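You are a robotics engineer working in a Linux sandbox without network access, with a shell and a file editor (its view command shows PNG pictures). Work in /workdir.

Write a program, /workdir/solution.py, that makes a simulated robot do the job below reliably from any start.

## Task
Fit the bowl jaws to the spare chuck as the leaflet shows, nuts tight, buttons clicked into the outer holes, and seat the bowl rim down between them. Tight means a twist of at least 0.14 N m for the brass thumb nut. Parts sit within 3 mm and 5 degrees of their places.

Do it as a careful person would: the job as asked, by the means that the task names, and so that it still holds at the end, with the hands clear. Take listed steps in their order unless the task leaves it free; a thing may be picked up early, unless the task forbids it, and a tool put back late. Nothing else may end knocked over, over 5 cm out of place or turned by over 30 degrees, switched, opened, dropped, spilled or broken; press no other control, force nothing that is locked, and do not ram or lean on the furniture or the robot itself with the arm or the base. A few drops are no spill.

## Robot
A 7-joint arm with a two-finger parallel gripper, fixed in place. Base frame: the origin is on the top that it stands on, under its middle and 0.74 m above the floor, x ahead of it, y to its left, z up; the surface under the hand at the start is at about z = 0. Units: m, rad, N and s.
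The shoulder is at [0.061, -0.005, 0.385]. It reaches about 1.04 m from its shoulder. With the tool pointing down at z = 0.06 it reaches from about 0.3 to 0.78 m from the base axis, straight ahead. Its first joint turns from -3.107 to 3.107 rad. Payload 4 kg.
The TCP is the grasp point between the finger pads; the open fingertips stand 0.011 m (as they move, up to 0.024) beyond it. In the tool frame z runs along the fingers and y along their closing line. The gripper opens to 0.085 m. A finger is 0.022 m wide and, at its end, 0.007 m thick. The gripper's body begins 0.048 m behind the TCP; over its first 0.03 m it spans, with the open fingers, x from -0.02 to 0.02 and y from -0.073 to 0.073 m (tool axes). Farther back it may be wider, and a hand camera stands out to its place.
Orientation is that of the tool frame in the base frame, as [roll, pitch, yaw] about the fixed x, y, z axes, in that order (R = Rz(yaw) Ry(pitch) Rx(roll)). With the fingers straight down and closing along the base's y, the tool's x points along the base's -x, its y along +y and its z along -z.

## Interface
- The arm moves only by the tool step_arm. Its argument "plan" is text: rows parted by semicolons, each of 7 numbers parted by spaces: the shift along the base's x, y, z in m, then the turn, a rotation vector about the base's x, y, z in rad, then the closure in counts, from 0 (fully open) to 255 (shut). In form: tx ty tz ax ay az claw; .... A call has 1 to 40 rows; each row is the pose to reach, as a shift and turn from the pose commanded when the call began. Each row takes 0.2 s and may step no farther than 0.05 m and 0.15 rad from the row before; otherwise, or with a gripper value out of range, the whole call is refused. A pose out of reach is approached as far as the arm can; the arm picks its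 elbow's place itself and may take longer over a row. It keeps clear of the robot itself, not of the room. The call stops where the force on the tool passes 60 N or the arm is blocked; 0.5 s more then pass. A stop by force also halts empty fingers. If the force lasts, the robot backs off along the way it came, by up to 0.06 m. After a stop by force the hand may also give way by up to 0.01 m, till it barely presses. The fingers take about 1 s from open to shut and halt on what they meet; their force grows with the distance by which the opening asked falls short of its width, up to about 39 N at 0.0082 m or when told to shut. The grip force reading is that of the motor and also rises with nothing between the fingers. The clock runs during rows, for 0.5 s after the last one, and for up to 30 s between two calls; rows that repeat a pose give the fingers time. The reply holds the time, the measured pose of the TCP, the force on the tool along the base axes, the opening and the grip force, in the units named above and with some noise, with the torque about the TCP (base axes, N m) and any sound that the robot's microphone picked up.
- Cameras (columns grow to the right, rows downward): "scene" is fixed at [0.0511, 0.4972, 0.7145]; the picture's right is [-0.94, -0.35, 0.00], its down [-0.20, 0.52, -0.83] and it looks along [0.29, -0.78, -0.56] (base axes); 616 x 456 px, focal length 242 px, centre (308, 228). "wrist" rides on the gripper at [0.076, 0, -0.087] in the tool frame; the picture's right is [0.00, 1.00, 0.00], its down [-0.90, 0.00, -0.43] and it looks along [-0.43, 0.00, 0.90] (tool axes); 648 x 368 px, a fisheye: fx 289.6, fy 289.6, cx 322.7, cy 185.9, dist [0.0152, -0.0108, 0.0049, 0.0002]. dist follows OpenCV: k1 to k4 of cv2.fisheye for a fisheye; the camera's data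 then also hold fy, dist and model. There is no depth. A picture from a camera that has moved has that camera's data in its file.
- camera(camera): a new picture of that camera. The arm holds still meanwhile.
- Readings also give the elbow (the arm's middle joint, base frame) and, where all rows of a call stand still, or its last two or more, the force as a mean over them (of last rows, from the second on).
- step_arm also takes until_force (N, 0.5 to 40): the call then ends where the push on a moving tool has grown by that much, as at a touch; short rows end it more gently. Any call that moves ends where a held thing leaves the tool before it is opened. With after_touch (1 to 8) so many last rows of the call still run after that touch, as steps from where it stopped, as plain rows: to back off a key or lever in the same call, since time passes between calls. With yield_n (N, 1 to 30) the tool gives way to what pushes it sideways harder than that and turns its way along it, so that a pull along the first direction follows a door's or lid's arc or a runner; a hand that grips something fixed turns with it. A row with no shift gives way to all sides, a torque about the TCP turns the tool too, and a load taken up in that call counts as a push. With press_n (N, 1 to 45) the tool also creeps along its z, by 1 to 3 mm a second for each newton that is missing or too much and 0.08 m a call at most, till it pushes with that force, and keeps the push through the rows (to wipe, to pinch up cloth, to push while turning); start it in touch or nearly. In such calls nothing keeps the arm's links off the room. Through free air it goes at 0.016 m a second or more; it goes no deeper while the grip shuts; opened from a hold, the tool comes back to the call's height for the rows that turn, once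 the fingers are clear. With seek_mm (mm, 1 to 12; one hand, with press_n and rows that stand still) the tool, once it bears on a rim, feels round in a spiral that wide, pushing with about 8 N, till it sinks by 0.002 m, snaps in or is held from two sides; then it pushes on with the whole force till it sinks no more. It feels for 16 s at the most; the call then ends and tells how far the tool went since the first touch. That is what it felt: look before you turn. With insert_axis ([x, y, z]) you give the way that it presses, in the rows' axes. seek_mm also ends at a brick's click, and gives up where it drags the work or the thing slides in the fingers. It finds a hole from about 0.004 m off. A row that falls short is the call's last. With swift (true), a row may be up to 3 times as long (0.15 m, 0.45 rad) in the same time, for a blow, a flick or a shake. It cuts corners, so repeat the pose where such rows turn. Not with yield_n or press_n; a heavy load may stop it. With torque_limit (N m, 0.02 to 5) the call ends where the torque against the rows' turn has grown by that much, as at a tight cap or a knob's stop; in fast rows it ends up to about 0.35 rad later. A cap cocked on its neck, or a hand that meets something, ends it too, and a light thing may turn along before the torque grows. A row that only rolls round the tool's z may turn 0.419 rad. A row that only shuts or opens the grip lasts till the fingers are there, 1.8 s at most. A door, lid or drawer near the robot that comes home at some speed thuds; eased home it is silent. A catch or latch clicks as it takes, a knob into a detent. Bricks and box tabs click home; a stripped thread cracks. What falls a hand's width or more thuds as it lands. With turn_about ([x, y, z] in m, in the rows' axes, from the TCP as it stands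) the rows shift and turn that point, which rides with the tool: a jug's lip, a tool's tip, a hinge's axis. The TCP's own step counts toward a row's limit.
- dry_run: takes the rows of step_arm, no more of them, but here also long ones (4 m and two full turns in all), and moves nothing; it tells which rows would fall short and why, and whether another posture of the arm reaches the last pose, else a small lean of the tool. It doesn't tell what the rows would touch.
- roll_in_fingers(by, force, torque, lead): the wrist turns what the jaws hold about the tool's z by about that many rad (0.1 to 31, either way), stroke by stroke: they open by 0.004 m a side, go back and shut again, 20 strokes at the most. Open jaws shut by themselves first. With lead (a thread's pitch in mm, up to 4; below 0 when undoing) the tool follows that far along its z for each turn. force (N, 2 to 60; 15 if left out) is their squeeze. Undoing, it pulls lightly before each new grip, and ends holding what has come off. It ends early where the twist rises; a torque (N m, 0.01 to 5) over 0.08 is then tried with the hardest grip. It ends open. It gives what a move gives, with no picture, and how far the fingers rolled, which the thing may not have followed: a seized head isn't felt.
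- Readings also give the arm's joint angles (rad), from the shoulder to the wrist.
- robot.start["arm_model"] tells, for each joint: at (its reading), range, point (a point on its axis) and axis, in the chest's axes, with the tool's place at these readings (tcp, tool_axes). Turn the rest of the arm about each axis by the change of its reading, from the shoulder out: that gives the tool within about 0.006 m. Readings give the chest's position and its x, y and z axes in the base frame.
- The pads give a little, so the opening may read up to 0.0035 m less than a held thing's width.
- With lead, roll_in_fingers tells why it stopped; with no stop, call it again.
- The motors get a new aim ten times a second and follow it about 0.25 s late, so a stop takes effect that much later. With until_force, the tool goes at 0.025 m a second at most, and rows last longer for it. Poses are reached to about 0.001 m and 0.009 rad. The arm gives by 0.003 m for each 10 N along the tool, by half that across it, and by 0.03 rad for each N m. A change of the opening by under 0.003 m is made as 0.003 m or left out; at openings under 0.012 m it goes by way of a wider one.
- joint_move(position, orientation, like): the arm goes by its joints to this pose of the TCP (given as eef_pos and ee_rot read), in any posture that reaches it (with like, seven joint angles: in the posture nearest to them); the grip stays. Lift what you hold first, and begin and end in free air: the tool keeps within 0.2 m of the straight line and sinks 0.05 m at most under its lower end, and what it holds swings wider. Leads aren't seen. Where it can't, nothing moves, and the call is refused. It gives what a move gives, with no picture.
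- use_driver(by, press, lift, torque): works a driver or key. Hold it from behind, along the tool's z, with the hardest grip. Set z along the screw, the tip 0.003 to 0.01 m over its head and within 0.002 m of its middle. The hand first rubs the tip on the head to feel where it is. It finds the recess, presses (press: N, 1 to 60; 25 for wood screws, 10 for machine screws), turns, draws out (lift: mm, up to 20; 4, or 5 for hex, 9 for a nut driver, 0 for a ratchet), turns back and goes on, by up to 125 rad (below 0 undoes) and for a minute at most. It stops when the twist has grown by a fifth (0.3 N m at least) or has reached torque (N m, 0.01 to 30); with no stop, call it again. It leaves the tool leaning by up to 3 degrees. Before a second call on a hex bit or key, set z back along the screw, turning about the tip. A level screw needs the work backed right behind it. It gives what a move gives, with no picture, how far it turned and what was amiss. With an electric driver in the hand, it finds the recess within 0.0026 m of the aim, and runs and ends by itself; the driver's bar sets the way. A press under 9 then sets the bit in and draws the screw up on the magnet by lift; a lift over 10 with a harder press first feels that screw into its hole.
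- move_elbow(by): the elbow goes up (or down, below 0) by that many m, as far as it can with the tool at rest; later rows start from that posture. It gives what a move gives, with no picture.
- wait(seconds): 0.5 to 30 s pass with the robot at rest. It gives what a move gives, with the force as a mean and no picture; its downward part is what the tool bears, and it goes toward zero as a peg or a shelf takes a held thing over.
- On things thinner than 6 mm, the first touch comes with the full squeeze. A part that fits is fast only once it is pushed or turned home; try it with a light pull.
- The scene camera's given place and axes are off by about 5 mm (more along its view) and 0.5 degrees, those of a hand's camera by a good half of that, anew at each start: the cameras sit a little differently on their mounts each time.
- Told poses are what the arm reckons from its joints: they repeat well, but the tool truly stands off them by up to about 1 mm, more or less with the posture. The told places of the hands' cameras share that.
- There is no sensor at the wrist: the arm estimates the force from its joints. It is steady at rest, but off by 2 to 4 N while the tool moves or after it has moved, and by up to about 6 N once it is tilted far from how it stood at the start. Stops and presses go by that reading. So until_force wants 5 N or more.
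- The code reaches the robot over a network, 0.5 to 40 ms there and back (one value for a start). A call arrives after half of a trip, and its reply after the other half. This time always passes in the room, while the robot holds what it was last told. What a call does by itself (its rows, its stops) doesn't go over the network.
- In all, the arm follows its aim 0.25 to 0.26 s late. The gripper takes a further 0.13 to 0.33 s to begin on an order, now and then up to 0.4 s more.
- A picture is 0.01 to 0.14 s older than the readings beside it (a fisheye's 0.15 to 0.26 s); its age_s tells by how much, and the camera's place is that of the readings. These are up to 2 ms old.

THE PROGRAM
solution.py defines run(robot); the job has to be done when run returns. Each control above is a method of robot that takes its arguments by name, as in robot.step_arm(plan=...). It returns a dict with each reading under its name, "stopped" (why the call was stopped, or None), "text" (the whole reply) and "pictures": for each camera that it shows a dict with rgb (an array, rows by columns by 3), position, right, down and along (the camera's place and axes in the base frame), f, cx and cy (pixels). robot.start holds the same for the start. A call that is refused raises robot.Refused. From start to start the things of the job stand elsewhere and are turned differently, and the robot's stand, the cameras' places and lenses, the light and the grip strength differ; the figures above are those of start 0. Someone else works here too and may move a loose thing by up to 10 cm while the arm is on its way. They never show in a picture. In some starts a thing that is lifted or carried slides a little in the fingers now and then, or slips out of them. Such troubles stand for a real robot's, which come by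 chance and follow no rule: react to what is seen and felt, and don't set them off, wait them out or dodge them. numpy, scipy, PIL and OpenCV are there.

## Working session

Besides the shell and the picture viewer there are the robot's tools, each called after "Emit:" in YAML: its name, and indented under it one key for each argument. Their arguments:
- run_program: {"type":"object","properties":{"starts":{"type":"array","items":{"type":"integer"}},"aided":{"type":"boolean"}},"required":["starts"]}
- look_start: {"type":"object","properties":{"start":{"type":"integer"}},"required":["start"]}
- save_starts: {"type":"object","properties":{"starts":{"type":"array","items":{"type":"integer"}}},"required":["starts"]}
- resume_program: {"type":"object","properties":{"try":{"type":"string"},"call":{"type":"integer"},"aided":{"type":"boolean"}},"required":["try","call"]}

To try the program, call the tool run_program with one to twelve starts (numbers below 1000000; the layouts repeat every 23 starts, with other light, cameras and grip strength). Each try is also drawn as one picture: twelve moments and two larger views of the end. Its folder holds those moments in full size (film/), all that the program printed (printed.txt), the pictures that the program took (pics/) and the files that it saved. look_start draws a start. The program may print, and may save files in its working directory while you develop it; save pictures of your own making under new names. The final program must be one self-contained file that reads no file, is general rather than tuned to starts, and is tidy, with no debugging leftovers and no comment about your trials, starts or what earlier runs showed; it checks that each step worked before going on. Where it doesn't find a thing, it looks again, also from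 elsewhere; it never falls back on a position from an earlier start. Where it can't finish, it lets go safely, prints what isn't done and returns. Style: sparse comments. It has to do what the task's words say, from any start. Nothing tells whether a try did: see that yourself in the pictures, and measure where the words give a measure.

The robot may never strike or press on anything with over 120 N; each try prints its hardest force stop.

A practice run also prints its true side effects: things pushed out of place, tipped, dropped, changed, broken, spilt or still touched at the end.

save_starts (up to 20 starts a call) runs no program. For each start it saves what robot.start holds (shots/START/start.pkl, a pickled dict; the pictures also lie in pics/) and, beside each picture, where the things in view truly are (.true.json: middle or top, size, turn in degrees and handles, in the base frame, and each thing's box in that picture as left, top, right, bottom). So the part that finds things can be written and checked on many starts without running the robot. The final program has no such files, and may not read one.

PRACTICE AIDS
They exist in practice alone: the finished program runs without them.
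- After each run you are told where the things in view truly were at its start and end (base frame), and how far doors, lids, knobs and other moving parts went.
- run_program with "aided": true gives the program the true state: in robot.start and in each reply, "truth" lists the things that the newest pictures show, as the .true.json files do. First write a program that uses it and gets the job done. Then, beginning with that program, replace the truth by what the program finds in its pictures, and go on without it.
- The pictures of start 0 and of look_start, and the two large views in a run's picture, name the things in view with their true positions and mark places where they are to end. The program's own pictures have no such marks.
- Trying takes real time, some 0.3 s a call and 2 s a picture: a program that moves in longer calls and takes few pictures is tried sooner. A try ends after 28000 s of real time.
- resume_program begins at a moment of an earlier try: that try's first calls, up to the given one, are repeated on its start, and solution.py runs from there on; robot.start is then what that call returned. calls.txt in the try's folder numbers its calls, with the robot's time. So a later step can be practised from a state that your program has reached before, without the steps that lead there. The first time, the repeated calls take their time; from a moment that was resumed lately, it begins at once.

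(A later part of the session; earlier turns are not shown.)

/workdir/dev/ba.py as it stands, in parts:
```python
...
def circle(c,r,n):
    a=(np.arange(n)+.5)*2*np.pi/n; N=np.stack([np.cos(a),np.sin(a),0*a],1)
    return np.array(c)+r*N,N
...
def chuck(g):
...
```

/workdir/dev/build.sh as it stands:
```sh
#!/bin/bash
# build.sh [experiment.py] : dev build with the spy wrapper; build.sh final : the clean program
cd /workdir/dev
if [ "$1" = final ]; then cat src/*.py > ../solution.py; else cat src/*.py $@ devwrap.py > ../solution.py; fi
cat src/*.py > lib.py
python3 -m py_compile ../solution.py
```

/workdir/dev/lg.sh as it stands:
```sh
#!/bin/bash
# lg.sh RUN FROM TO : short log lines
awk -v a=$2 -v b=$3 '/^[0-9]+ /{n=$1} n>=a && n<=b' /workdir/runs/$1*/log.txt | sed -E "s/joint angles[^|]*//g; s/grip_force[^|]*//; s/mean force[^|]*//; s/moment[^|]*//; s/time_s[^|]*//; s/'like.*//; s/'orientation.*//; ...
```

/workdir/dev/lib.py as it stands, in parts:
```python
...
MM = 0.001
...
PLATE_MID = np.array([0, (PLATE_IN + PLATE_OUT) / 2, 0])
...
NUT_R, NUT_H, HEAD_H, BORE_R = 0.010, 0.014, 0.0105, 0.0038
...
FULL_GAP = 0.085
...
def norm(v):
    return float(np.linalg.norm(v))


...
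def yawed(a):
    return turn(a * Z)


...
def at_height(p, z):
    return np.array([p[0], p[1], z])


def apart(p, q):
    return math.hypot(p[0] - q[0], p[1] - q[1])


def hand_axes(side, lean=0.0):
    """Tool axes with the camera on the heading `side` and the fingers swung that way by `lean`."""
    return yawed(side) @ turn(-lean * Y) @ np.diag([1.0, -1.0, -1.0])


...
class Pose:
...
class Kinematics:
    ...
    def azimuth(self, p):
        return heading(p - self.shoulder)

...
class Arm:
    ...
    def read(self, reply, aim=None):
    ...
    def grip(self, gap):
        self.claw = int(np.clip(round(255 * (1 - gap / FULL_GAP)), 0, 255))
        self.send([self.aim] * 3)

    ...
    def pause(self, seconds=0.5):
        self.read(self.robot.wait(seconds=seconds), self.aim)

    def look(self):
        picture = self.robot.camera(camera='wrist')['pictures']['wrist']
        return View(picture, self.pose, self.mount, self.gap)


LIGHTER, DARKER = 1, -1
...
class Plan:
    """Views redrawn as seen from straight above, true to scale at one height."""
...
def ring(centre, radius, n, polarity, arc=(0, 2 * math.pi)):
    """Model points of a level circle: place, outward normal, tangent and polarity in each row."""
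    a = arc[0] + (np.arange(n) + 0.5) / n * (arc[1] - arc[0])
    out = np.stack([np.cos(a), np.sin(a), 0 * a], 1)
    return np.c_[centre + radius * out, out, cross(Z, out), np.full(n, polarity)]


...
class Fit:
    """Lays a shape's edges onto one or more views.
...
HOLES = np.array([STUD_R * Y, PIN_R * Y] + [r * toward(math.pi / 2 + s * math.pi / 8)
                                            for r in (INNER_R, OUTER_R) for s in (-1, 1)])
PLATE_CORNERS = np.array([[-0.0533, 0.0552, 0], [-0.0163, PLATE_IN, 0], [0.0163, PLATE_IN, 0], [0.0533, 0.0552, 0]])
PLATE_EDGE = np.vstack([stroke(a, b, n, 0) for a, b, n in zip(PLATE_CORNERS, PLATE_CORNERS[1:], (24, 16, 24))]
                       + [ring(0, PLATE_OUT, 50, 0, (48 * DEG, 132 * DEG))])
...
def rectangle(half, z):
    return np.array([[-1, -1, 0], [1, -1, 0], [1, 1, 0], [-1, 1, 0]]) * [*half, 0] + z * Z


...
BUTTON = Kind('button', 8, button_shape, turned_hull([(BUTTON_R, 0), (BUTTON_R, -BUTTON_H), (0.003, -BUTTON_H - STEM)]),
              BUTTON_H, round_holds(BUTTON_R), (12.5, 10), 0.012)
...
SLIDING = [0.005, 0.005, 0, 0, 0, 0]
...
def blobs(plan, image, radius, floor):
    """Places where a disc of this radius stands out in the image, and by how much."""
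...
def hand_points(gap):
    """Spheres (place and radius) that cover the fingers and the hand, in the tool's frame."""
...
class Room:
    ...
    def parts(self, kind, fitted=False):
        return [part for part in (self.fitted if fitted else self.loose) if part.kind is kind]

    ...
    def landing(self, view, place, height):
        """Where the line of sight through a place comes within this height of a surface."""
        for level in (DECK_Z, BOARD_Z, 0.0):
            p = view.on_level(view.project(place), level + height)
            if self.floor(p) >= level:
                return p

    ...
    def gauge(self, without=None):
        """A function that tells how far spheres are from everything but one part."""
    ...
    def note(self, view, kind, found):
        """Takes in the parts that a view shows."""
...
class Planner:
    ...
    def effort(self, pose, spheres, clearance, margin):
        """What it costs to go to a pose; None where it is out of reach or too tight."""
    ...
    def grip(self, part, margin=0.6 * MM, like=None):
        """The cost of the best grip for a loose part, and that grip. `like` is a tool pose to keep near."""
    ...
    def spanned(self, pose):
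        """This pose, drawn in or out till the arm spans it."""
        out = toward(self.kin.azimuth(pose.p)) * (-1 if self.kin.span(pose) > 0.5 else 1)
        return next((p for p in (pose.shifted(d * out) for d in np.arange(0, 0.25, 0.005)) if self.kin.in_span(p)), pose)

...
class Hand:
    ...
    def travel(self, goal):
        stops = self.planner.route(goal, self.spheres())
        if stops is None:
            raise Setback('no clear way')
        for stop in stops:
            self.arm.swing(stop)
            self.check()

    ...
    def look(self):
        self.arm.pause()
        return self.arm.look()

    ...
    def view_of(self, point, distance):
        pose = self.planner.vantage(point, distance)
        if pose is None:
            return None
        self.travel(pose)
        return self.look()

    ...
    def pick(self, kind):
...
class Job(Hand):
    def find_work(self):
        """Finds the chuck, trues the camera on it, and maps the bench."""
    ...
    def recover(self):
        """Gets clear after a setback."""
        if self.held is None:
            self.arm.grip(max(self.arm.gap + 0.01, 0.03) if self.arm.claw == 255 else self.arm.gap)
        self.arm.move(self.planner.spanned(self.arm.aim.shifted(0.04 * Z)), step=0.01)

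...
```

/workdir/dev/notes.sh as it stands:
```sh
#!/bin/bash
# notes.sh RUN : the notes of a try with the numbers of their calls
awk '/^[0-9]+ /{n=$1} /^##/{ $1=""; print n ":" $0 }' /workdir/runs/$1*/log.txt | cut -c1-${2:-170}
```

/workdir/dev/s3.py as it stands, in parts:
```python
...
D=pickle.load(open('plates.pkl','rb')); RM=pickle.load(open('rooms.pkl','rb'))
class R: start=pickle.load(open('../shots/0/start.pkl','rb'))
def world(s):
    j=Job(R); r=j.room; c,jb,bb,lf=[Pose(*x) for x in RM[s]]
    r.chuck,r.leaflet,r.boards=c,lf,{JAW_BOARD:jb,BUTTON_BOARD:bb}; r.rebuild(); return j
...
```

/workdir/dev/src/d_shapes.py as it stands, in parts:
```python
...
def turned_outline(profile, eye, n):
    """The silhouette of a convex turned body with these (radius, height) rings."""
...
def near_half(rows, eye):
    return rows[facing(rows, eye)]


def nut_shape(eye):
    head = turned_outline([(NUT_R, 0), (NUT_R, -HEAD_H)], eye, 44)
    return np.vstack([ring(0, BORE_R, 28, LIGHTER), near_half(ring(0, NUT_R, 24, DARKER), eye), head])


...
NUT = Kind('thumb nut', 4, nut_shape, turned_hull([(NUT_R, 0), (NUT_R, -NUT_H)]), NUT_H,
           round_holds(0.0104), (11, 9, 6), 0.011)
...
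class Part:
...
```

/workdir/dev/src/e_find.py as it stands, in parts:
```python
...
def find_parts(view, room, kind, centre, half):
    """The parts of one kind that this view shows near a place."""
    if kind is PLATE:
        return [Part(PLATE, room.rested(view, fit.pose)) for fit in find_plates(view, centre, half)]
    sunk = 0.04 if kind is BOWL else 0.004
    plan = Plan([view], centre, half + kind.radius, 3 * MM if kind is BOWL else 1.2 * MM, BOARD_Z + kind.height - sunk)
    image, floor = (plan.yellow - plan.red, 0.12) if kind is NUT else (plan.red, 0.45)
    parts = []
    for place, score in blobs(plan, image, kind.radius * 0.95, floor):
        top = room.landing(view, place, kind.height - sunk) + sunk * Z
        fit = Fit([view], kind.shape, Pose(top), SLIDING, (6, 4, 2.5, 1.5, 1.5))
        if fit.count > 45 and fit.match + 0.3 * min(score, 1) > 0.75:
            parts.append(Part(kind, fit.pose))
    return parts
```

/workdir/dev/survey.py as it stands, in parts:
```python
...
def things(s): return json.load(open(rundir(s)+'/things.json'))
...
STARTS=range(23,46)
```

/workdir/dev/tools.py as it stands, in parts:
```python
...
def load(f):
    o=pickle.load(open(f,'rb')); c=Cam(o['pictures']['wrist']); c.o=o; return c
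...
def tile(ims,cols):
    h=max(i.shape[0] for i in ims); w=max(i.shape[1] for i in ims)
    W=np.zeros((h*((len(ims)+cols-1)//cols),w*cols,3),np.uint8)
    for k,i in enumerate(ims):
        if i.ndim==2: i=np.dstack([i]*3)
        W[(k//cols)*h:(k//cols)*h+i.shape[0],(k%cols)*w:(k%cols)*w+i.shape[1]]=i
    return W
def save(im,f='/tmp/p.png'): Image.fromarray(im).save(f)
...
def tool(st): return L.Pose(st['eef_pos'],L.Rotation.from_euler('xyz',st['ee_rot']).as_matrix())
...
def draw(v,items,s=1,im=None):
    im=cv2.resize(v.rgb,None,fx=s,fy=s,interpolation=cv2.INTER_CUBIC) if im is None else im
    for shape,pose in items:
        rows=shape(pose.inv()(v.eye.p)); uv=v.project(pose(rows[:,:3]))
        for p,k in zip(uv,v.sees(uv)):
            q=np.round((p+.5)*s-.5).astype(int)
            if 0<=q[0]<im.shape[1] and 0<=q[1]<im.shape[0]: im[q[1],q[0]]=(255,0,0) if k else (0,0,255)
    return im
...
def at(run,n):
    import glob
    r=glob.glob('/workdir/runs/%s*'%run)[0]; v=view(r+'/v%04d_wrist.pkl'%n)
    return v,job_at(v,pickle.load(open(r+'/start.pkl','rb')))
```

View /workdir/start0/pics/000_scene.png

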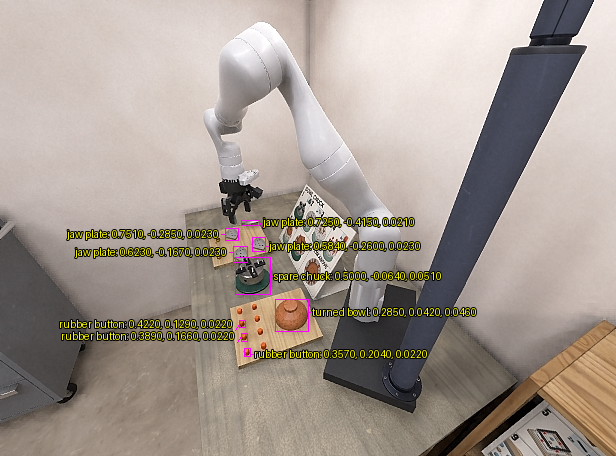

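View /workdir/start0/pics/000_wrist.png

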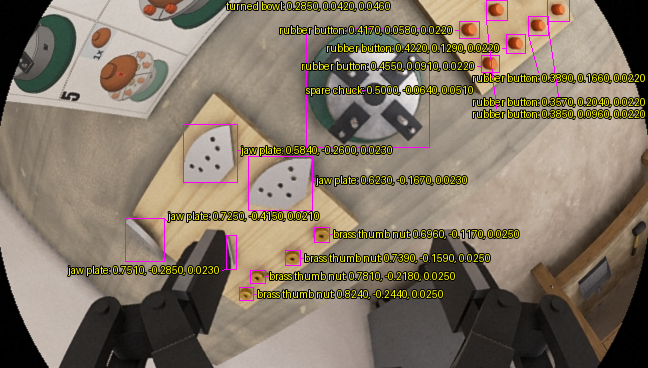

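```bash
cd /workdir/dev; ./build.sh; time python3 s3.py; cat survey.py | head -40; cat exlib.py | head -60
```

```text
0 r 0.79 tilt 29 n(rad,tan) [ 0.48 -0.1 ] y hd 126 low [35. 10.  0.  4. 28.] yaw: (-5, 0, 55, 8.5) roll: (0, -6, 55, 8.5) both (-10, 0, 50, 8.5)
5 r 0.14 tilt 29 n(rad,tan) [-0.45  0.16] y hd 25 low [ 2.  0. 10. 35. 26.] yaw: None roll: None both None
9 r 0.84 tilt 23 n(rad,tan) [ 0.39 -0.07] y hd -134 low [ 0.  3. 14. 35. 22.] yaw: (10, 0, 60, 8.5) roll: None both (10, 0, 60, 8.5)
15 r 0.78 tilt 30 n(rad,tan) [ 0.38 -0.35] y hd -55 low [ 7. 29. 32. 17.  1.] yaw: (-25, 0, 40, 7) roll: None both (-20, -6, 40, 8.5)
17 r 0.80 tilt 37 n(rad,tan) [ 0.57 -0.2 ] y hd -24 low [12. 35. 37. 16.  1.] yaw: (-35, 0, 65, 7) roll: None both None
20 r 0.82 tilt 21 n(rad,tan) [ 0.33 -0.15] y hd 160 low [12. -0.  1. 15. 21.] yaw: (-30, 0, 60, 5.5) roll: None both None
22 r 0.77 tilt 34 n(rad,tan) [ 0.29 -0.48] y hd -73 low [ 7. 31. 35. 19.  1.] yaw: (-25, 0, 35, 7) roll: None both (-20, -3, 35, 8.5)
from tools import *
def rundir(s): return glob.glob('/workdir/runs/01[67]_start%d'%s)[0]
def things(s): return json.load(open(rundir(s)+'/things.json'))
def views(s):
    fs=sorted(glob.glob(rundir(s)+'/v*.pkl')); m=L.Pose(*pickle.load(open(fs[-1],'rb'))['mount'])
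    return [view(f,m) for f in fs]
STARTS=range(23,46)


def calibrate(arm):
    arm.swing(Pose(arm.kin.shoulder * [1, 1, 0] + 0.42 * toward(-0.26) + 0.34 * Z, hand_axes(-0.26, 0.44))); arm.pause()
    chuck = find_chuck(arm.look())
    az = arm.kin.azimuth(chuck.p)
    views = []
    for side, h, off, lat in ((0, 0.22, 0.03, 0), (-2.3, 0.135, 0.04, 0.0), (-0.8, 0.14, 0.03, 0.07), (0.8, 0.14, 0.04, -0.07), (2.3, 0.135, 0.03, 0)):
        goal = Pose(at_height(chuck.p, h) - off * toward(az + side) + lat * toward(az + side + math.pi / 2), hand_axes(az + side))
        arm.swing(goal); arm.pause()
        views.append(arm.look())
    fit = Fit(views, chuck_shape, chuck, [0.01, 0.01, 0, 0, 0, 0.1], (10, 8, 6, 4, 2.5, 1.5, 1.5), mount=arm.mount)
    arm.mount, chuck = fit.mount, fit.pose
    print('cal', fit.match, fit.count, fit.mount.p, turn_of(NOMINAL_MOUNT.R.T @ fit.mount.R), chuck.p, heading(chuck.R[:, 0]))
    return chuck


def inhand(arm, held):
    v = arm.look()
    fit = Fit([v], plate_shape, v.tool @ held, [0.01, 0.01, 0.01, 0.1, 0.1, 0.1])
    held = v.tool.inv() @ fit.pose
    print('held', round(fit.match, 2), fit.count, held(PLATE_MID), turn_of(held.R @ np.diag([-1, 1, -1])), arm.gap, 'told diff', v.tool.p - arm.pose.p, turn_of(v.tool.R @ arm.pose.R.T))
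    return held, v
real	0m6.510s
user	0m6.517s
sys	0m0.080s
```

```bash
cd /workdir/dev; cat > s4.py <<'E'
from s3 import *
ims=[]
for s in STARTS:
    if s%23 not in (0,5,9,15,17,20,22): continue
    j=world(s); kin=j.arm.kin; r=j.room
    hard=max(D[s],key=lambda d:d[2]); P=Pose(*hard[:2]); m=P(PLATE_MID); az=kin.azimuth(m)
    im=np.full((400,400,3),255,np.uint8)
    def px(p):
        q=(np.asarray(p)-m)@yawed(az); return np.stack([200-q[...,1]*1000,170-q[...,0]*1000],-1).round().astype(np.int32)
    for half,b in r.boards.items(): cv2.fillPoly(im,[px(b(rectangle(half,0)))],(230,200,140))
    cv2.polylines(im,[px(r.leaflet(rectangle((0.21,0.1),0)+0.1*Y))],True,(0,0,200))
    cv2.circle(im,tuple(map(int,px(r.chuck.p))),70,(0,120,0),1)
    foot=at_height(kin.shoulder,0)
    cv2.polylines(im,[px(foot+np.array([[-.16,-.13,0],[.075,-.13,0],[.075,.225,0],[-.16,.225,0]]))],True,(0,0,0))
    cv2.circle(im,tuple(map(int,px(foot))),55,(0,0,0),1)
    for p,Rm,t in D[s]:
        Q=Pose(p,Rm); cv2.fillPoly(im,[px(Q(np.vstack([PLATE_CORNERS,PLATE_EDGE[64:,:3]])))],(150,150,150))
        for h in HOLES: cv2.circle(im,tuple(map(int,px(Q(h)))),3,(0,0,0),-1)
    cv2.arrowedLine(im,tuple(map(int,px(m))),tuple(map(int,px(m+0.1*P.R[:,2]))),(255,0,0),2)
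    for t in things(s)['start'] if isinstance(things(s),dict) else things(s):
        if 'nut' in t['name']: cv2.circle(im,tuple(map(int,px(np.array(t.get('centre',t.get('middle')))))),10,(200,150,0),-1)
    cv2.putText(im,'L%d r%.2f t%d'%(s%23,apart(m,kin.shoulder),hard[2]),(5,20),0,0.6,(0,0,0),1)
    ims.append(im)
save(tile(ims,4))
E
python3 -c "
from survey import *
t=things(23); print(type(t), str(t)[:600])"; python3 s4.py
```

```text
<class 'list'> [{'name': 'spare chuck', 'centre': [0.5, -0.064, 0.051], 'size': [0.14, 0.14, 0.102], 'yaw': 139.0, 'tilt': 0, 'foot_top_z': [0.0, 0.102]}, {'name': 'jaw plate', 'centre': [0.751, -0.285, 0.023], 'size': [0.107, 0.059, 0.01], 'yaw': 135.0, 'tilt': 0, 'foot_top_z': [0.018, 0.028]}, {'name': 'jaw plate', 'centre': [0.623, -0.167, 0.023], 'size': [0.107, 0.059, 0.01], 'yaw': 126.0, 'tilt': 0, 'foot_top_z': [0.018, 0.028]}, {'name': 'jaw plate', 'centre': [0.725, -0.415, 0.021], 'size': [0.107, 0.059, 0.01], 'yaw': 12.0, 'tilt': 29, 'foot_top_z': [-0.011, 0.052]}, {'name': 'jaw plate', 'centre': [
```

View /tmp/p.png

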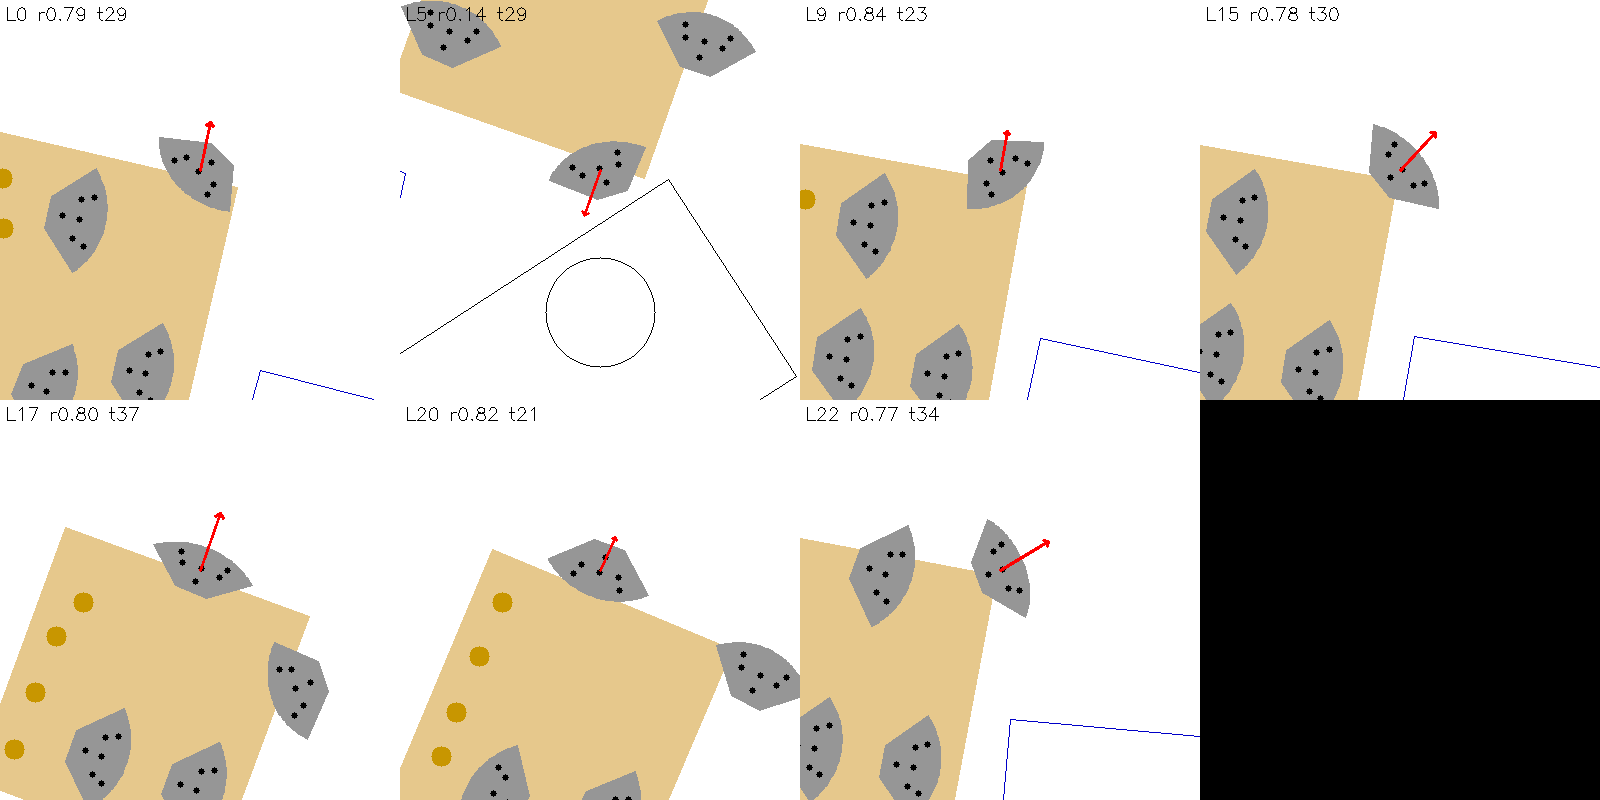

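```bash
cd /workdir/runs; for r in 019* 020* 021* 022*; do echo -n "$r: "; awk '/^[0-9]+ /{n=$1} /^## grip/{g++} /left the tool|slipped out/{printf "pick%d@%d(%s) ", g,n,substr($0,1,2)} END{print "| picks",g, "calls", n}' $r/log.txt; done; grep -h -o "stopped: [^|]*" 022*/log.txt | sed -E 's/[0-9.-]+/N/g' | sort | uniq -c | sort -rn | cut -c1-220 | head -20
```

```text
019_start1: | picks  calls 110
020_start10: | picks  calls 122
020_start16: | picks  calls 133
020_start19: | picks  calls 122
020_start3: | picks  calls 120
020_start5: | picks  calls 124
021_start1: | picks 10 calls 471
022_start47: | picks 5 calls 249
022_start48: | picks 8 calls 365
022_start49: pick2@75(  ) pick2@75(##) pick7@239(  ) pick7@239(##) | picks 9 calls 411
022_start50: pick4@135(  ) pick4@135(##) | picks 9 calls 373
022_start51: pick4@150(  ) | picks 7 calls 205
022_start52: | picks 4 calls 163
022_start53: pick3@115(  ) pick3@115(##) | picks 9 calls 376
022_start54: pick1@44(  ) pick1@44(##) pick4@122(  ) pick4@122(##) pick4@124(##) | picks 19 calls 876
022_start55: pick4@132(  ) | picks 6 calls 173
022_start56: | picks 17 calls 848
022_start57: | picks 8 calls 371
022_start58: | picks 9 calls 376
     40 stopped: the twist at the wrist rose to the torque asked for
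      4 stopped: the held thing left the tool; the commanded pose is now the measured one
      1 stopped: stopped in row N: the held thing left the tool; the commanded pose is now the measured oneN
```

```bash
cd /workdir/runs; ls 022_start49 | grep -v pkl; grep -h "Setback\|Not done" 022*/log.txt | sort | uniq -c; grep -h -i "left the tool" 022*/log.txt | sed -E "s/joint angles[^|]*//g" | cut -c1-420
```

```text
calls.txt
film
film.png
log.txt
pics
printed.txt
solution.py
      1 ## Not done: a jaw plate is not to be found.
      2 ## Not done: a move was refused: it found no way there; nothing moved.
      2 ## Not done: a thumb nut is not where it was.
      5 ## Not done: the thumb nut is not seen in the fingers.
      2 ## Setback: a button is not where it was.
      1 ## Setback: a jaw plate is not flat on its slide.
      1 ## Setback: a jaw plate is not where it was.
      1 ## Setback: a move was stopped: stopped in row 5: the held thing left the tool; the commanded pose is now the measured one.
     11 ## Setback: a thumb nut is not where it was.
      1 ## Setback: the button does not go onto its seat.
      5 ## Setback: the fingers did not take the jaw plate.
      5 ## Setback: the jaw plate slipped out of the fingers.
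     30 ## Setback: the thumb nut is not seen in the fingers.
      1 ## Setback: the thumb nut slipped out of the fingers.
     -> time_s: 116.4 | eef_pos: [0.5484, -0.2064, 0.1063] | ee_rot: [3.141, -0.007, -0.646] | contact_force: [-0.8, -0.6, -1.4] | moment: [0.0, -0.15, 0.04] | finger_gap: 0.0301 | grip_force: 1.5 | | stopped: the held thing left the tool; the commanded pose is now the measured one
     -> time_s: 545.3 | eef_pos: [0.5949, -0.0381, 0.1388] | ee_rot: [3.138, -0.007, -0.148] | contact_force: [-0.6, -2.4, 0.2] | moment: [0.26, -0.26, 0.11] | finger_gap: 0.0 | grip_force: 30.8 | | heard: thud | stopped: the held thing left the tool; the commanded pose is now the measured one
     -> time_s: 192.0 | eef_pos: [0.7515, -0.2857, 0.0767] | ee_rot: [-3.138, -0.086, -0.789] | contact_force: [-1.1, -0.2, -0.3] | mean force: [-2.3, -0.03, -0.6] | moment: [0.03, -0.04, 0.06] | finger_gap: 0.046 | grip_force: 1.3 | | stopped in row 5: the held thing left the tool; the commanded pose is now the measured one
     -> time_s: 220.8 | eef_pos: [0.184, -0.0706, 0.0379] | ee_rot: [-2.517, -0.644, -2.967] | contact_force: [0.0, 1.5, 1.9] | mean force: [-0.61, 2.13, 2.95] | moment: [0.0, -0.12, 0.11] | finger_gap: 0.0484 | grip_force: 1.4 | | stopped in row 1: the held thing left the tool; the commanded pose is now the measured one
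     -> time_s: 167.7 | eef_pos: [0.7433, -0.293, 0.1003] | ee_rot: [-3.141, -0.084, -0.917] | contact_force: [-0.4, 1.4, 0.3] | moment: [-0.39, -0.02, -0.04] | finger_gap: 0.0291 | grip_force: 1.1 | | stopped: the held thing left the tool; the commanded pose is now the measured one
     -> time_s: 77.4 | eef_pos: [0.5045, -0.3762, 0.1307] | ee_rot: [3.14, -0.007, -0.426] | contact_force: [-0.6, -1.3, 1.0] | moment: [0.13, -0.08, 0.09] | finger_gap: 0.0262 | grip_force: 1.4 | | stopped: the held thing left the tool; the commanded pose is now the measured one
     -> time_s: 177.9 | eef_pos: [0.5052, -0.3779, 0.076] | ee_rot: [3.14, -0.003, -0.424] | contact_force: [0.1, 0.6, 0.5] | mean force: [0.11, 0.76, 0.73] | moment: [-0.1, -0.05, 0.06] | finger_gap: 0.0483 | grip_force: 0.0 | | stopped in row 5: the held thing left the tool; the commanded pose is now the measured one
## Setback: a move was stopped: stopped in row 5: the held thing left the tool; the commanded pose is now the measured one.
     -> time_s: 199.5 | eef_pos: [0.7534, -0.466, 0.0504] | ee_rot: [-3.072, -0.485, -0.662] | contact_force: [1.1, -1.5, -0.2] | mean force: [2.3, -2.17, 5.78] | moment: [0.01, 0.21, 0.25] | finger_gap: 0.0 | grip_force: 29.9 | | stopped in row 1: the held thing left the tool; the commanded pose is now the measured one
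```

```bash
cd /workdir/dev; for s in 54 56; do ./notes.sh 022_start$s | grep -B2 -A3 "button is not where"; done; cat > t1.py <<'E'
from tools import *
for s,name in ((54,'button'),(56,'button'),(49,'nut')):
    seen=[]
    for f in sorted(glob.glob('../runs/022_start%d/v*.pkl'%s)):
        o=pickle.load(open(f,'rb'))
        for t in o['truth']:
            if name in t['name'] and t['centre'][2]<0.032 and not any(np.abs(np.array(t['centre'])-c).max()<0.004 for c in seen):
                seen.append(np.array(t['centre'])); print(s,f[-15:-10],t['centre'],t['size'],t['tilt'],t['foot_top_z'])
E
python3 t1.py
```

```text
377: sight 1.00 329 [-0.16 0.2094]
377: inspect thumb nut 0.81 83 [0.0036 0.0405 0.6063] 0.0
386: Setback: a button is not where it was.
395: located button 0.9054 [ 0.0018 -0.1471 0. ] [0.3867 0.1685 0.034 ] 0.0 0.0
395: grip 0.016 0.0 0.0
401: feel 0.95 42 [ 0. -0.2244 0.6138] [-0. 0. -0.] 0.016
--
709: sight 0.97 316 [0.1248 0.2318]
709: inspect button 0.96 75 [-0.1567 0.1374 -0.0463] 0.7826
718: Setback: a button is not where it was.
727: located button 0.973 [-0.0139 -0.1275 0. ] [0.3145 0.2375 0.034 ] 0.0 0.0
727: grip 0.016 0.0 0.0
733: feel 0.93 42 [-0. -0.2819 -0.2522] [-0. 0. 0.] 0.016
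54 v0002 [0.398, -0.038, 0.022] [0.016, 0.016, 0.025] 0 [0.009, 0.034]
54 v0002 [0.363, -0.002, 0.022] [0.016, 0.016, 0.025] 0 [0.009, 0.034]
54 v0002 [0.328, 0.033, 0.022] [0.016, 0.016, 0.025] 0 [0.009, 0.034]
54 v0002 [0.292, 0.069, 0.022] [0.016, 0.016, 0.025] 0 [0.009, 0.034]
54 v0002 [0.363, -0.073, 0.022] [0.016, 0.016, 0.025] 0 [0.009, 0.034]
54 v0002 [0.328, -0.037, 0.022] [0.016, 0.016, 0.025] 0 [0.009, 0.034]
56 v0002 [0.423, 0.133, 0.022] [0.016, 0.016, 0.025] 0 [0.009, 0.034]
56 v0002 [0.387, 0.168, 0.022] [0.016, 0.016, 0.025] 0 [0.009, 0.034]
56 v0002 [0.351, 0.203, 0.022] [0.016, 0.016, 0.025] 0 [0.009, 0.034]
56 v0002 [0.315, 0.237, 0.022] [0.016, 0.016, 0.025] 0 [0.009, 0.034]
56 v0002 [0.388, 0.097, 0.022] [0.016, 0.016, 0.025] 0 [0.009, 0.034]
56 v0002 [0.352, 0.132, 0.022] [0.016, 0.016, 0.025] 0 [0.009, 0.034]
56 v0002 [0.316, 0.166, 0.022] [0.016, 0.016, 0.025] 0 [0.009, 0.034]
56 v0015 [0.28, 0.201, 0.022] [0.016, 0.016, 0.025] 0 [0.009, 0.034]
56 v0395 [0.3, 0.113, 0.009] [0.21, 0.26, 0.018] 0 [0.0, 0.018]
49 v0002 [0.786, -0.185, 0.025] [0.021, 0.021, 0.014] 0 [0.018, 0.032]
49 v0002 [0.746, -0.166, 0.025] [0.021, 0.021, 0.014] 0 [0.018, 0.032]
49 v0002 [0.724, -0.126, 0.025] [0.021, 0.021, 0.014] 0 [0.018, 0.032]
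49 v0002 [0.661, -0.081, 0.025] [0.021, 0.021, 0.014] 0 [0.018, 0.032]
49 v0245 [0.588, -0.142, 0.025] [0.021, 0.021, 0.014] 180 [0.018, 0.032]
```

```bash
cd /workdir/dev; ./lg.sh 022_start54 378 387 | cut -c1-150; cat > t2.py <<'E'
from tools import *
from lib import *
ims=[]
for s,n in ((54,386),(56,718)):
    v,j=at('022_start%d'%s,n)
    ims.append(draw(v,[(button_shape,p.pose) for p in j.room.parts(BUTTON)],1))
    for p in j.room.parts(BUTTON):
        if apart(p.middle,v.tool.p)>0.07: continue
        plan=Plan([v],p.middle,0.14,1.2*MM,0.030)
        fit=Fit([v],button_shape,p.pose,SLIDING)
        print(s,n,p.middle,[(round(float(sc),2),round(apart(pl,p.middle),3)) for pl,sc in blobs(plan,plan.red,BUTTON.radius*.95,0.02) if apart(pl,p.middle)<0.02],fit.match,fit.count,(fit.pose.p-p.pose.p)*1000)
save(tile(ims,2))
E
python3 t2.py
```

```text
378 joint_move {'position': [0.4413, -0.1537, 0.1453], -> p: [0.4411, -0.1537, 0.1449] ee_rot: [3.138, -0.002, -0.388] F: [0.8, -0.4, -0.5] g: 0.0317 
380 camera wrist
## sight 0.98 464 [-0.085 -0.2615]
## inspect thumb nut 0.81 83 [0.0332 0.0739 6.3631] 0.0
381 step_arm {'rows': (8, ' -0.0000 -0.0002 -0.0250 0 0 0 160')} -> p: [0.4409, -0.1543, 0.1201] ee_rot: [3.138, -0.002, -0.388] F: [0.2, -0.2, 1.3] g
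382 roll_in_fingers {'by': 31, 'lead': 1.0, 'torque': 0.17} -> p: [0.4416, -0.1537, 0.117] ee_rot: [-3.138, -0.002, 2.054] F: [0.2, 0.1, 0.3] g: 0.031
## roll False 16.406
383 step_arm {'rows': (6, ' 0 0 0.0250 0 0 0 161')} -> p: [0.4415, -0.1535, 0.1422] ee_rot: [-3.138, -0.002, 2.056] F: [0.1, 0.3, 0.6] g: 0.0314 
384 joint_move {'position': [0.4415, -0.1535, 0.28], -> p: [0.4416, -0.1536, 0.2803] ee_rot: [-3.138, -0.002, 2.053] F: [1.0, 0.4, 0.4] g: 0.0314 
385 joint_move {'position': [0.4413, -0.1540, 0.28], -> p: [0.4417, -0.1541, 0.2798] ee_rot: [-3.138, 0.002, -0.381] F: [-0.6, -0.7, 0.4] g: 0.0314 
386 joint_move {'position': [0.4413, -0.1540, 0.1453], -> p: [0.4409, -0.1546, 0.145] ee_rot: [-3.138, 0.003, -0.379] F: [0.9, 0.0, -0.8] g: 0.0314 Traceback (most recent call last):
  File "/workdir/dev/t2.py", line 5, in <module>
    v,j=at('022_start%d'%s,n)
        ~~^^^^^^^^^^^^^^^^^^^
  File "/workdir/dev/tools.py", line 60, in at
    r=glob.glob('/workdir/runs/%s*'%run)[0]; v=view(r+'/v%04d_wrist.pkl'%n)
                                               ~~~~^^^^^^^^^^^^^^^^^^^^^^^^
  File "/workdir/dev/tools.py", line 32, in view
    o=pickle.load(open(f,'rb'))
                  ~~~~^^^^^^^^
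FileNotFoundError: [Errno 2] No such file or directory: '/workdir/runs/022_start54/v0386_wrist.pkl'
```

View /tmp/p.png

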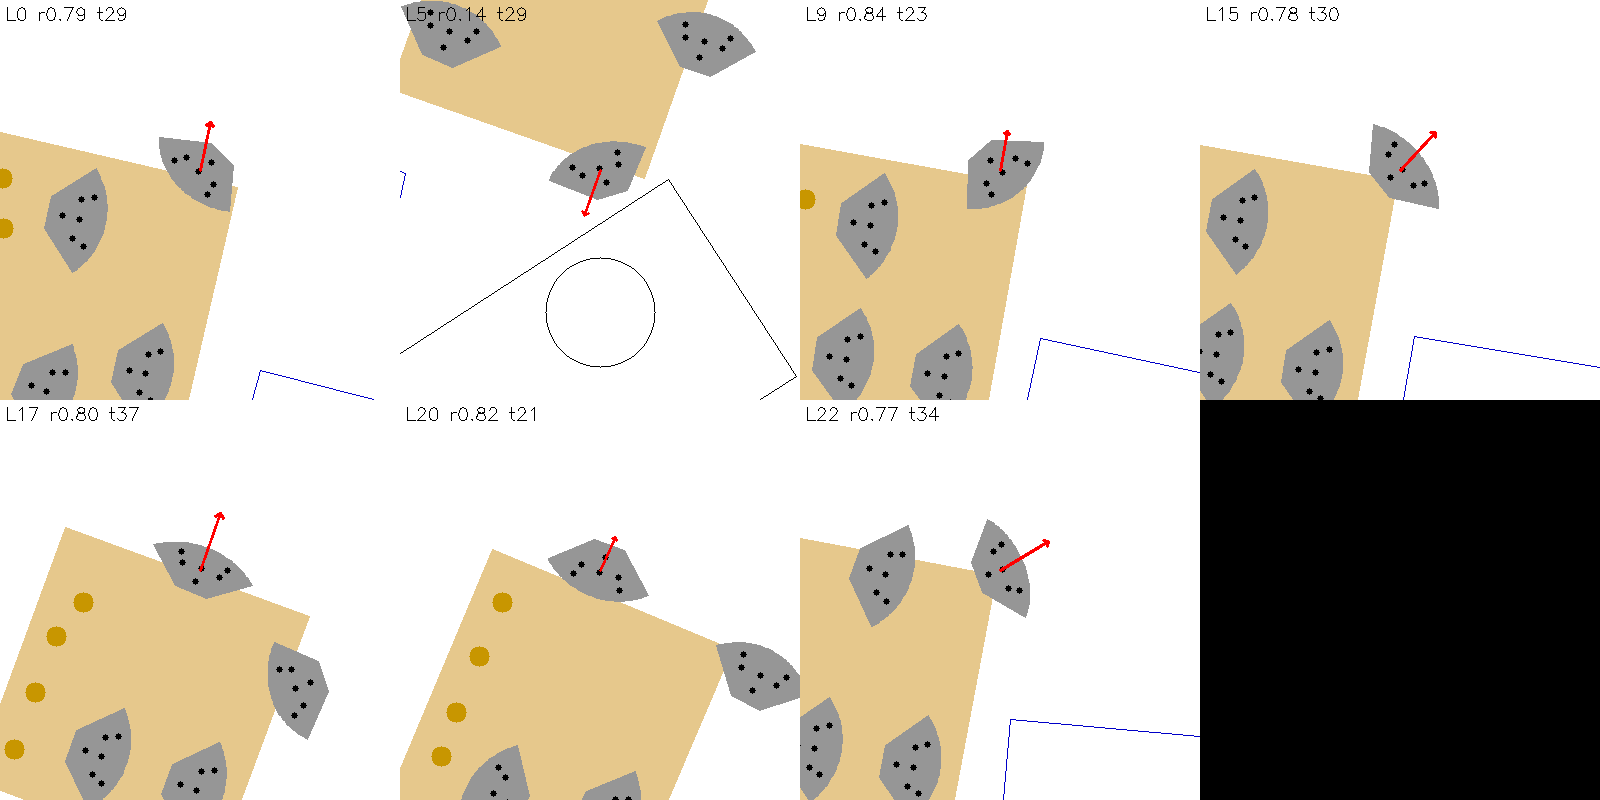

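```bash
cd /workdir/dev; sed -i 's/((54,386),(56,718))/((56,386),(56,718))/' t2.py; python3 t2.py
```

```text
56 386 [0.3882 0.0976 0.034 ] [(1.03, 0.008)] 1.0 32 [-0.316  -0.0503  0.    ]
56 386 [0.4229 0.1338 0.034 ] [(1.53, 0.004)] 0.9864864864864865 74 [-0.2329 -0.064   0.    ]
56 386 [0.3874 0.1676 0.034 ] [(1.36, 0.008)] 1.0 40 [-0.7552  0.7015  0.    ]
56 718 [0.2796 0.2015 0.034 ] [(1.53, 0.005)] 0.972972972972973 74 [ 0.114  -0.0233  0.    ]
56 718 [0.3144 0.2376 0.034 ] [(1.36, 0.005)] 1.0 74 [ 0.2149 -0.071   0.    ]
```

View /tmp/p.png

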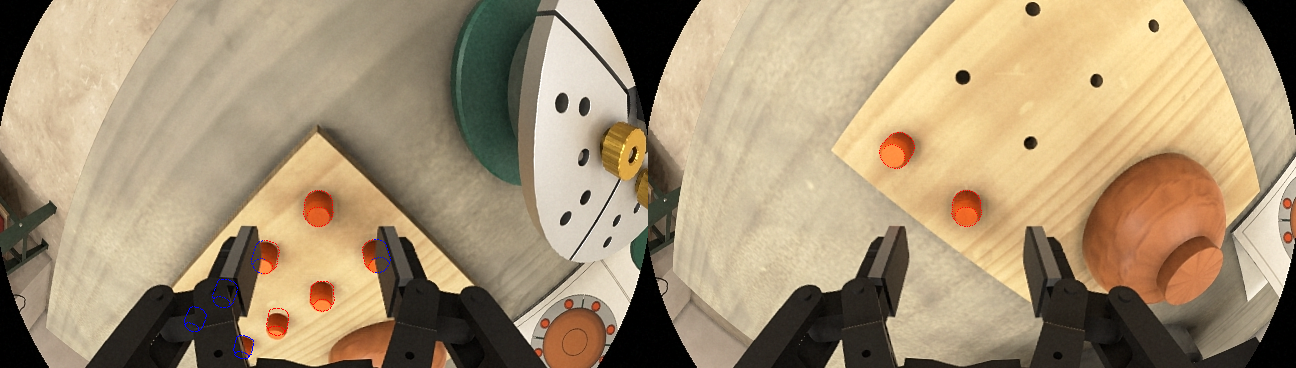

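```bash
cd /workdir/dev; cp -r src src_022; python3 - <<'E'
import re
def sub(f,a,b):
    s=open('src/'+f).read(); assert s.count(a)==1,(f,a,s.count(a)); open('src/'+f,'w').write(s.replace(a,b))
sub('d_shapes.py',"""    head = turned_outline([(NUT_R, 0), (NUT_R, -HEAD_H)], eye, 44)
    return np.vstack([ring(0, BORE_R, 28, LIGHTER), near_half(ring(0, NUT_R, 24, DARKER), eye), head])""",
"""    head = turned_outline([(NUT_R, 0), (NUT_R, -HEAD_H)], eye, 60)
    return np.vstack([ring(0, BORE_R, 20, 0), near_half(ring(0, NUT_R, 24, 0), eye), head])""")
sub('e_find.py',"""    for place, score in blobs(plan, image, kind.radius * 0.95, floor):
        top = room.landing(view, place, kind.height - sunk) + sunk * Z
        fit = Fit([view], kind.shape, Pose(top), SLIDING, (6, 4, 2.5, 1.5, 1.5))
        if fit.count > 45 and fit.match + 0.3 * min(score, 1) > 0.75:
            parts.append(Part(kind, fit.pose))
""","""    known = [(p.pose.p, 0.15) for p in room.parts(kind)]
    for top, score in known + [(room.landing(view, place, kind.height - sunk) + sunk * Z, score) for place, score in blobs(plan, image, kind.radius * 0.95, floor)]:
        fit = Fit([view], kind.shape, Pose(top), SLIDING, (6, 4, 2.5, 1.5, 1.5))
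        if fit.count > 45 and fit.match + 0.3 * min(score, 1) > 0.75 and all(apart(p.middle, fit.pose.p) > 0.01 for p in parts):
            parts.append(Part(kind, fit.pose))
""")
E
cat > ex11.py <<'E'


def run(robot):
    job = Job(robot); job.find_work(); arm, room = job.arm, job.room
    rng = np.random.default_rng(int(abs(room.chuck.p[1]) * 1e5))
    for kind, n in ((NUT, 4), (BUTTON, 6)):
        for i in range(n):
            try:
                job.pick(kind)
                start = arm.aim.p
                goal = at_height(room.chuck.p, 0.15)
                d = goal - start
                d[:2] *= max(0, 1 - 0.11 / norm(d[:2]))
                rows = int(norm(d) / 0.025) + 1
                k = rng.integers(0, max(rows - 1, 1))
                plan = '; '.join('%.4f %.4f %.4f 0 0 0 %d' % (*(d * (j + 1) / rows), 255 if j < k else 140) for j in range(rows))
                arm.claw = 140; job.held = None
                arm.read(robot.step_arm(plan=plan)); arm.pause(3)
                note('drop', kind.name, start, arm.pose.p, k, rows)
            except Setback as why:
                note('setback', why); job.held = None; arm.grip(0.05); job.recover()
    robot.camera(camera='scene')
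    truth = {}
    arm.grip(FULL_GAP)
    for c in [b.p for b in room.boards.values()] + [room.chuck.p]:
        if job.view_of(c, 0.32):
            for t in robot.truth:
                truth[tuple(np.round(t['centre'], 2))] = t
    odd = [t for t in truth.values() if ('nut' in t['name'] or 'rubber' in t['name']) and (t['tilt'] > 3 or abs(t['centre'][2] - 0.0235) > 0.003)]
    print([(t['name'][-3:], t['tilt'], t['centre'][2]) for t in odd])
    arm.grip(0.055)
    for t in odd:
        c = np.array(t['centre'])
        if c[2] < 0:
            continue
        for h, side in ((0.09, 0), (0.045, 0), (0.045, rng.uniform(-2, 2))):
            pose = job.planner.spanned(Pose(c + (h + 0.012) * Z, hand_axes(arm.kin.azimuth(c) + side, rng.uniform(0, 0.3))))
            if job.planner.effort(pose, hand_points(0.055), room.gauge(), 0.005) is not None:
                try:
                    job.travel(pose); job.look()
                except (Setback, Failed):
                    pass
E
./build.sh ex11.py
```

```text
(no output)
```

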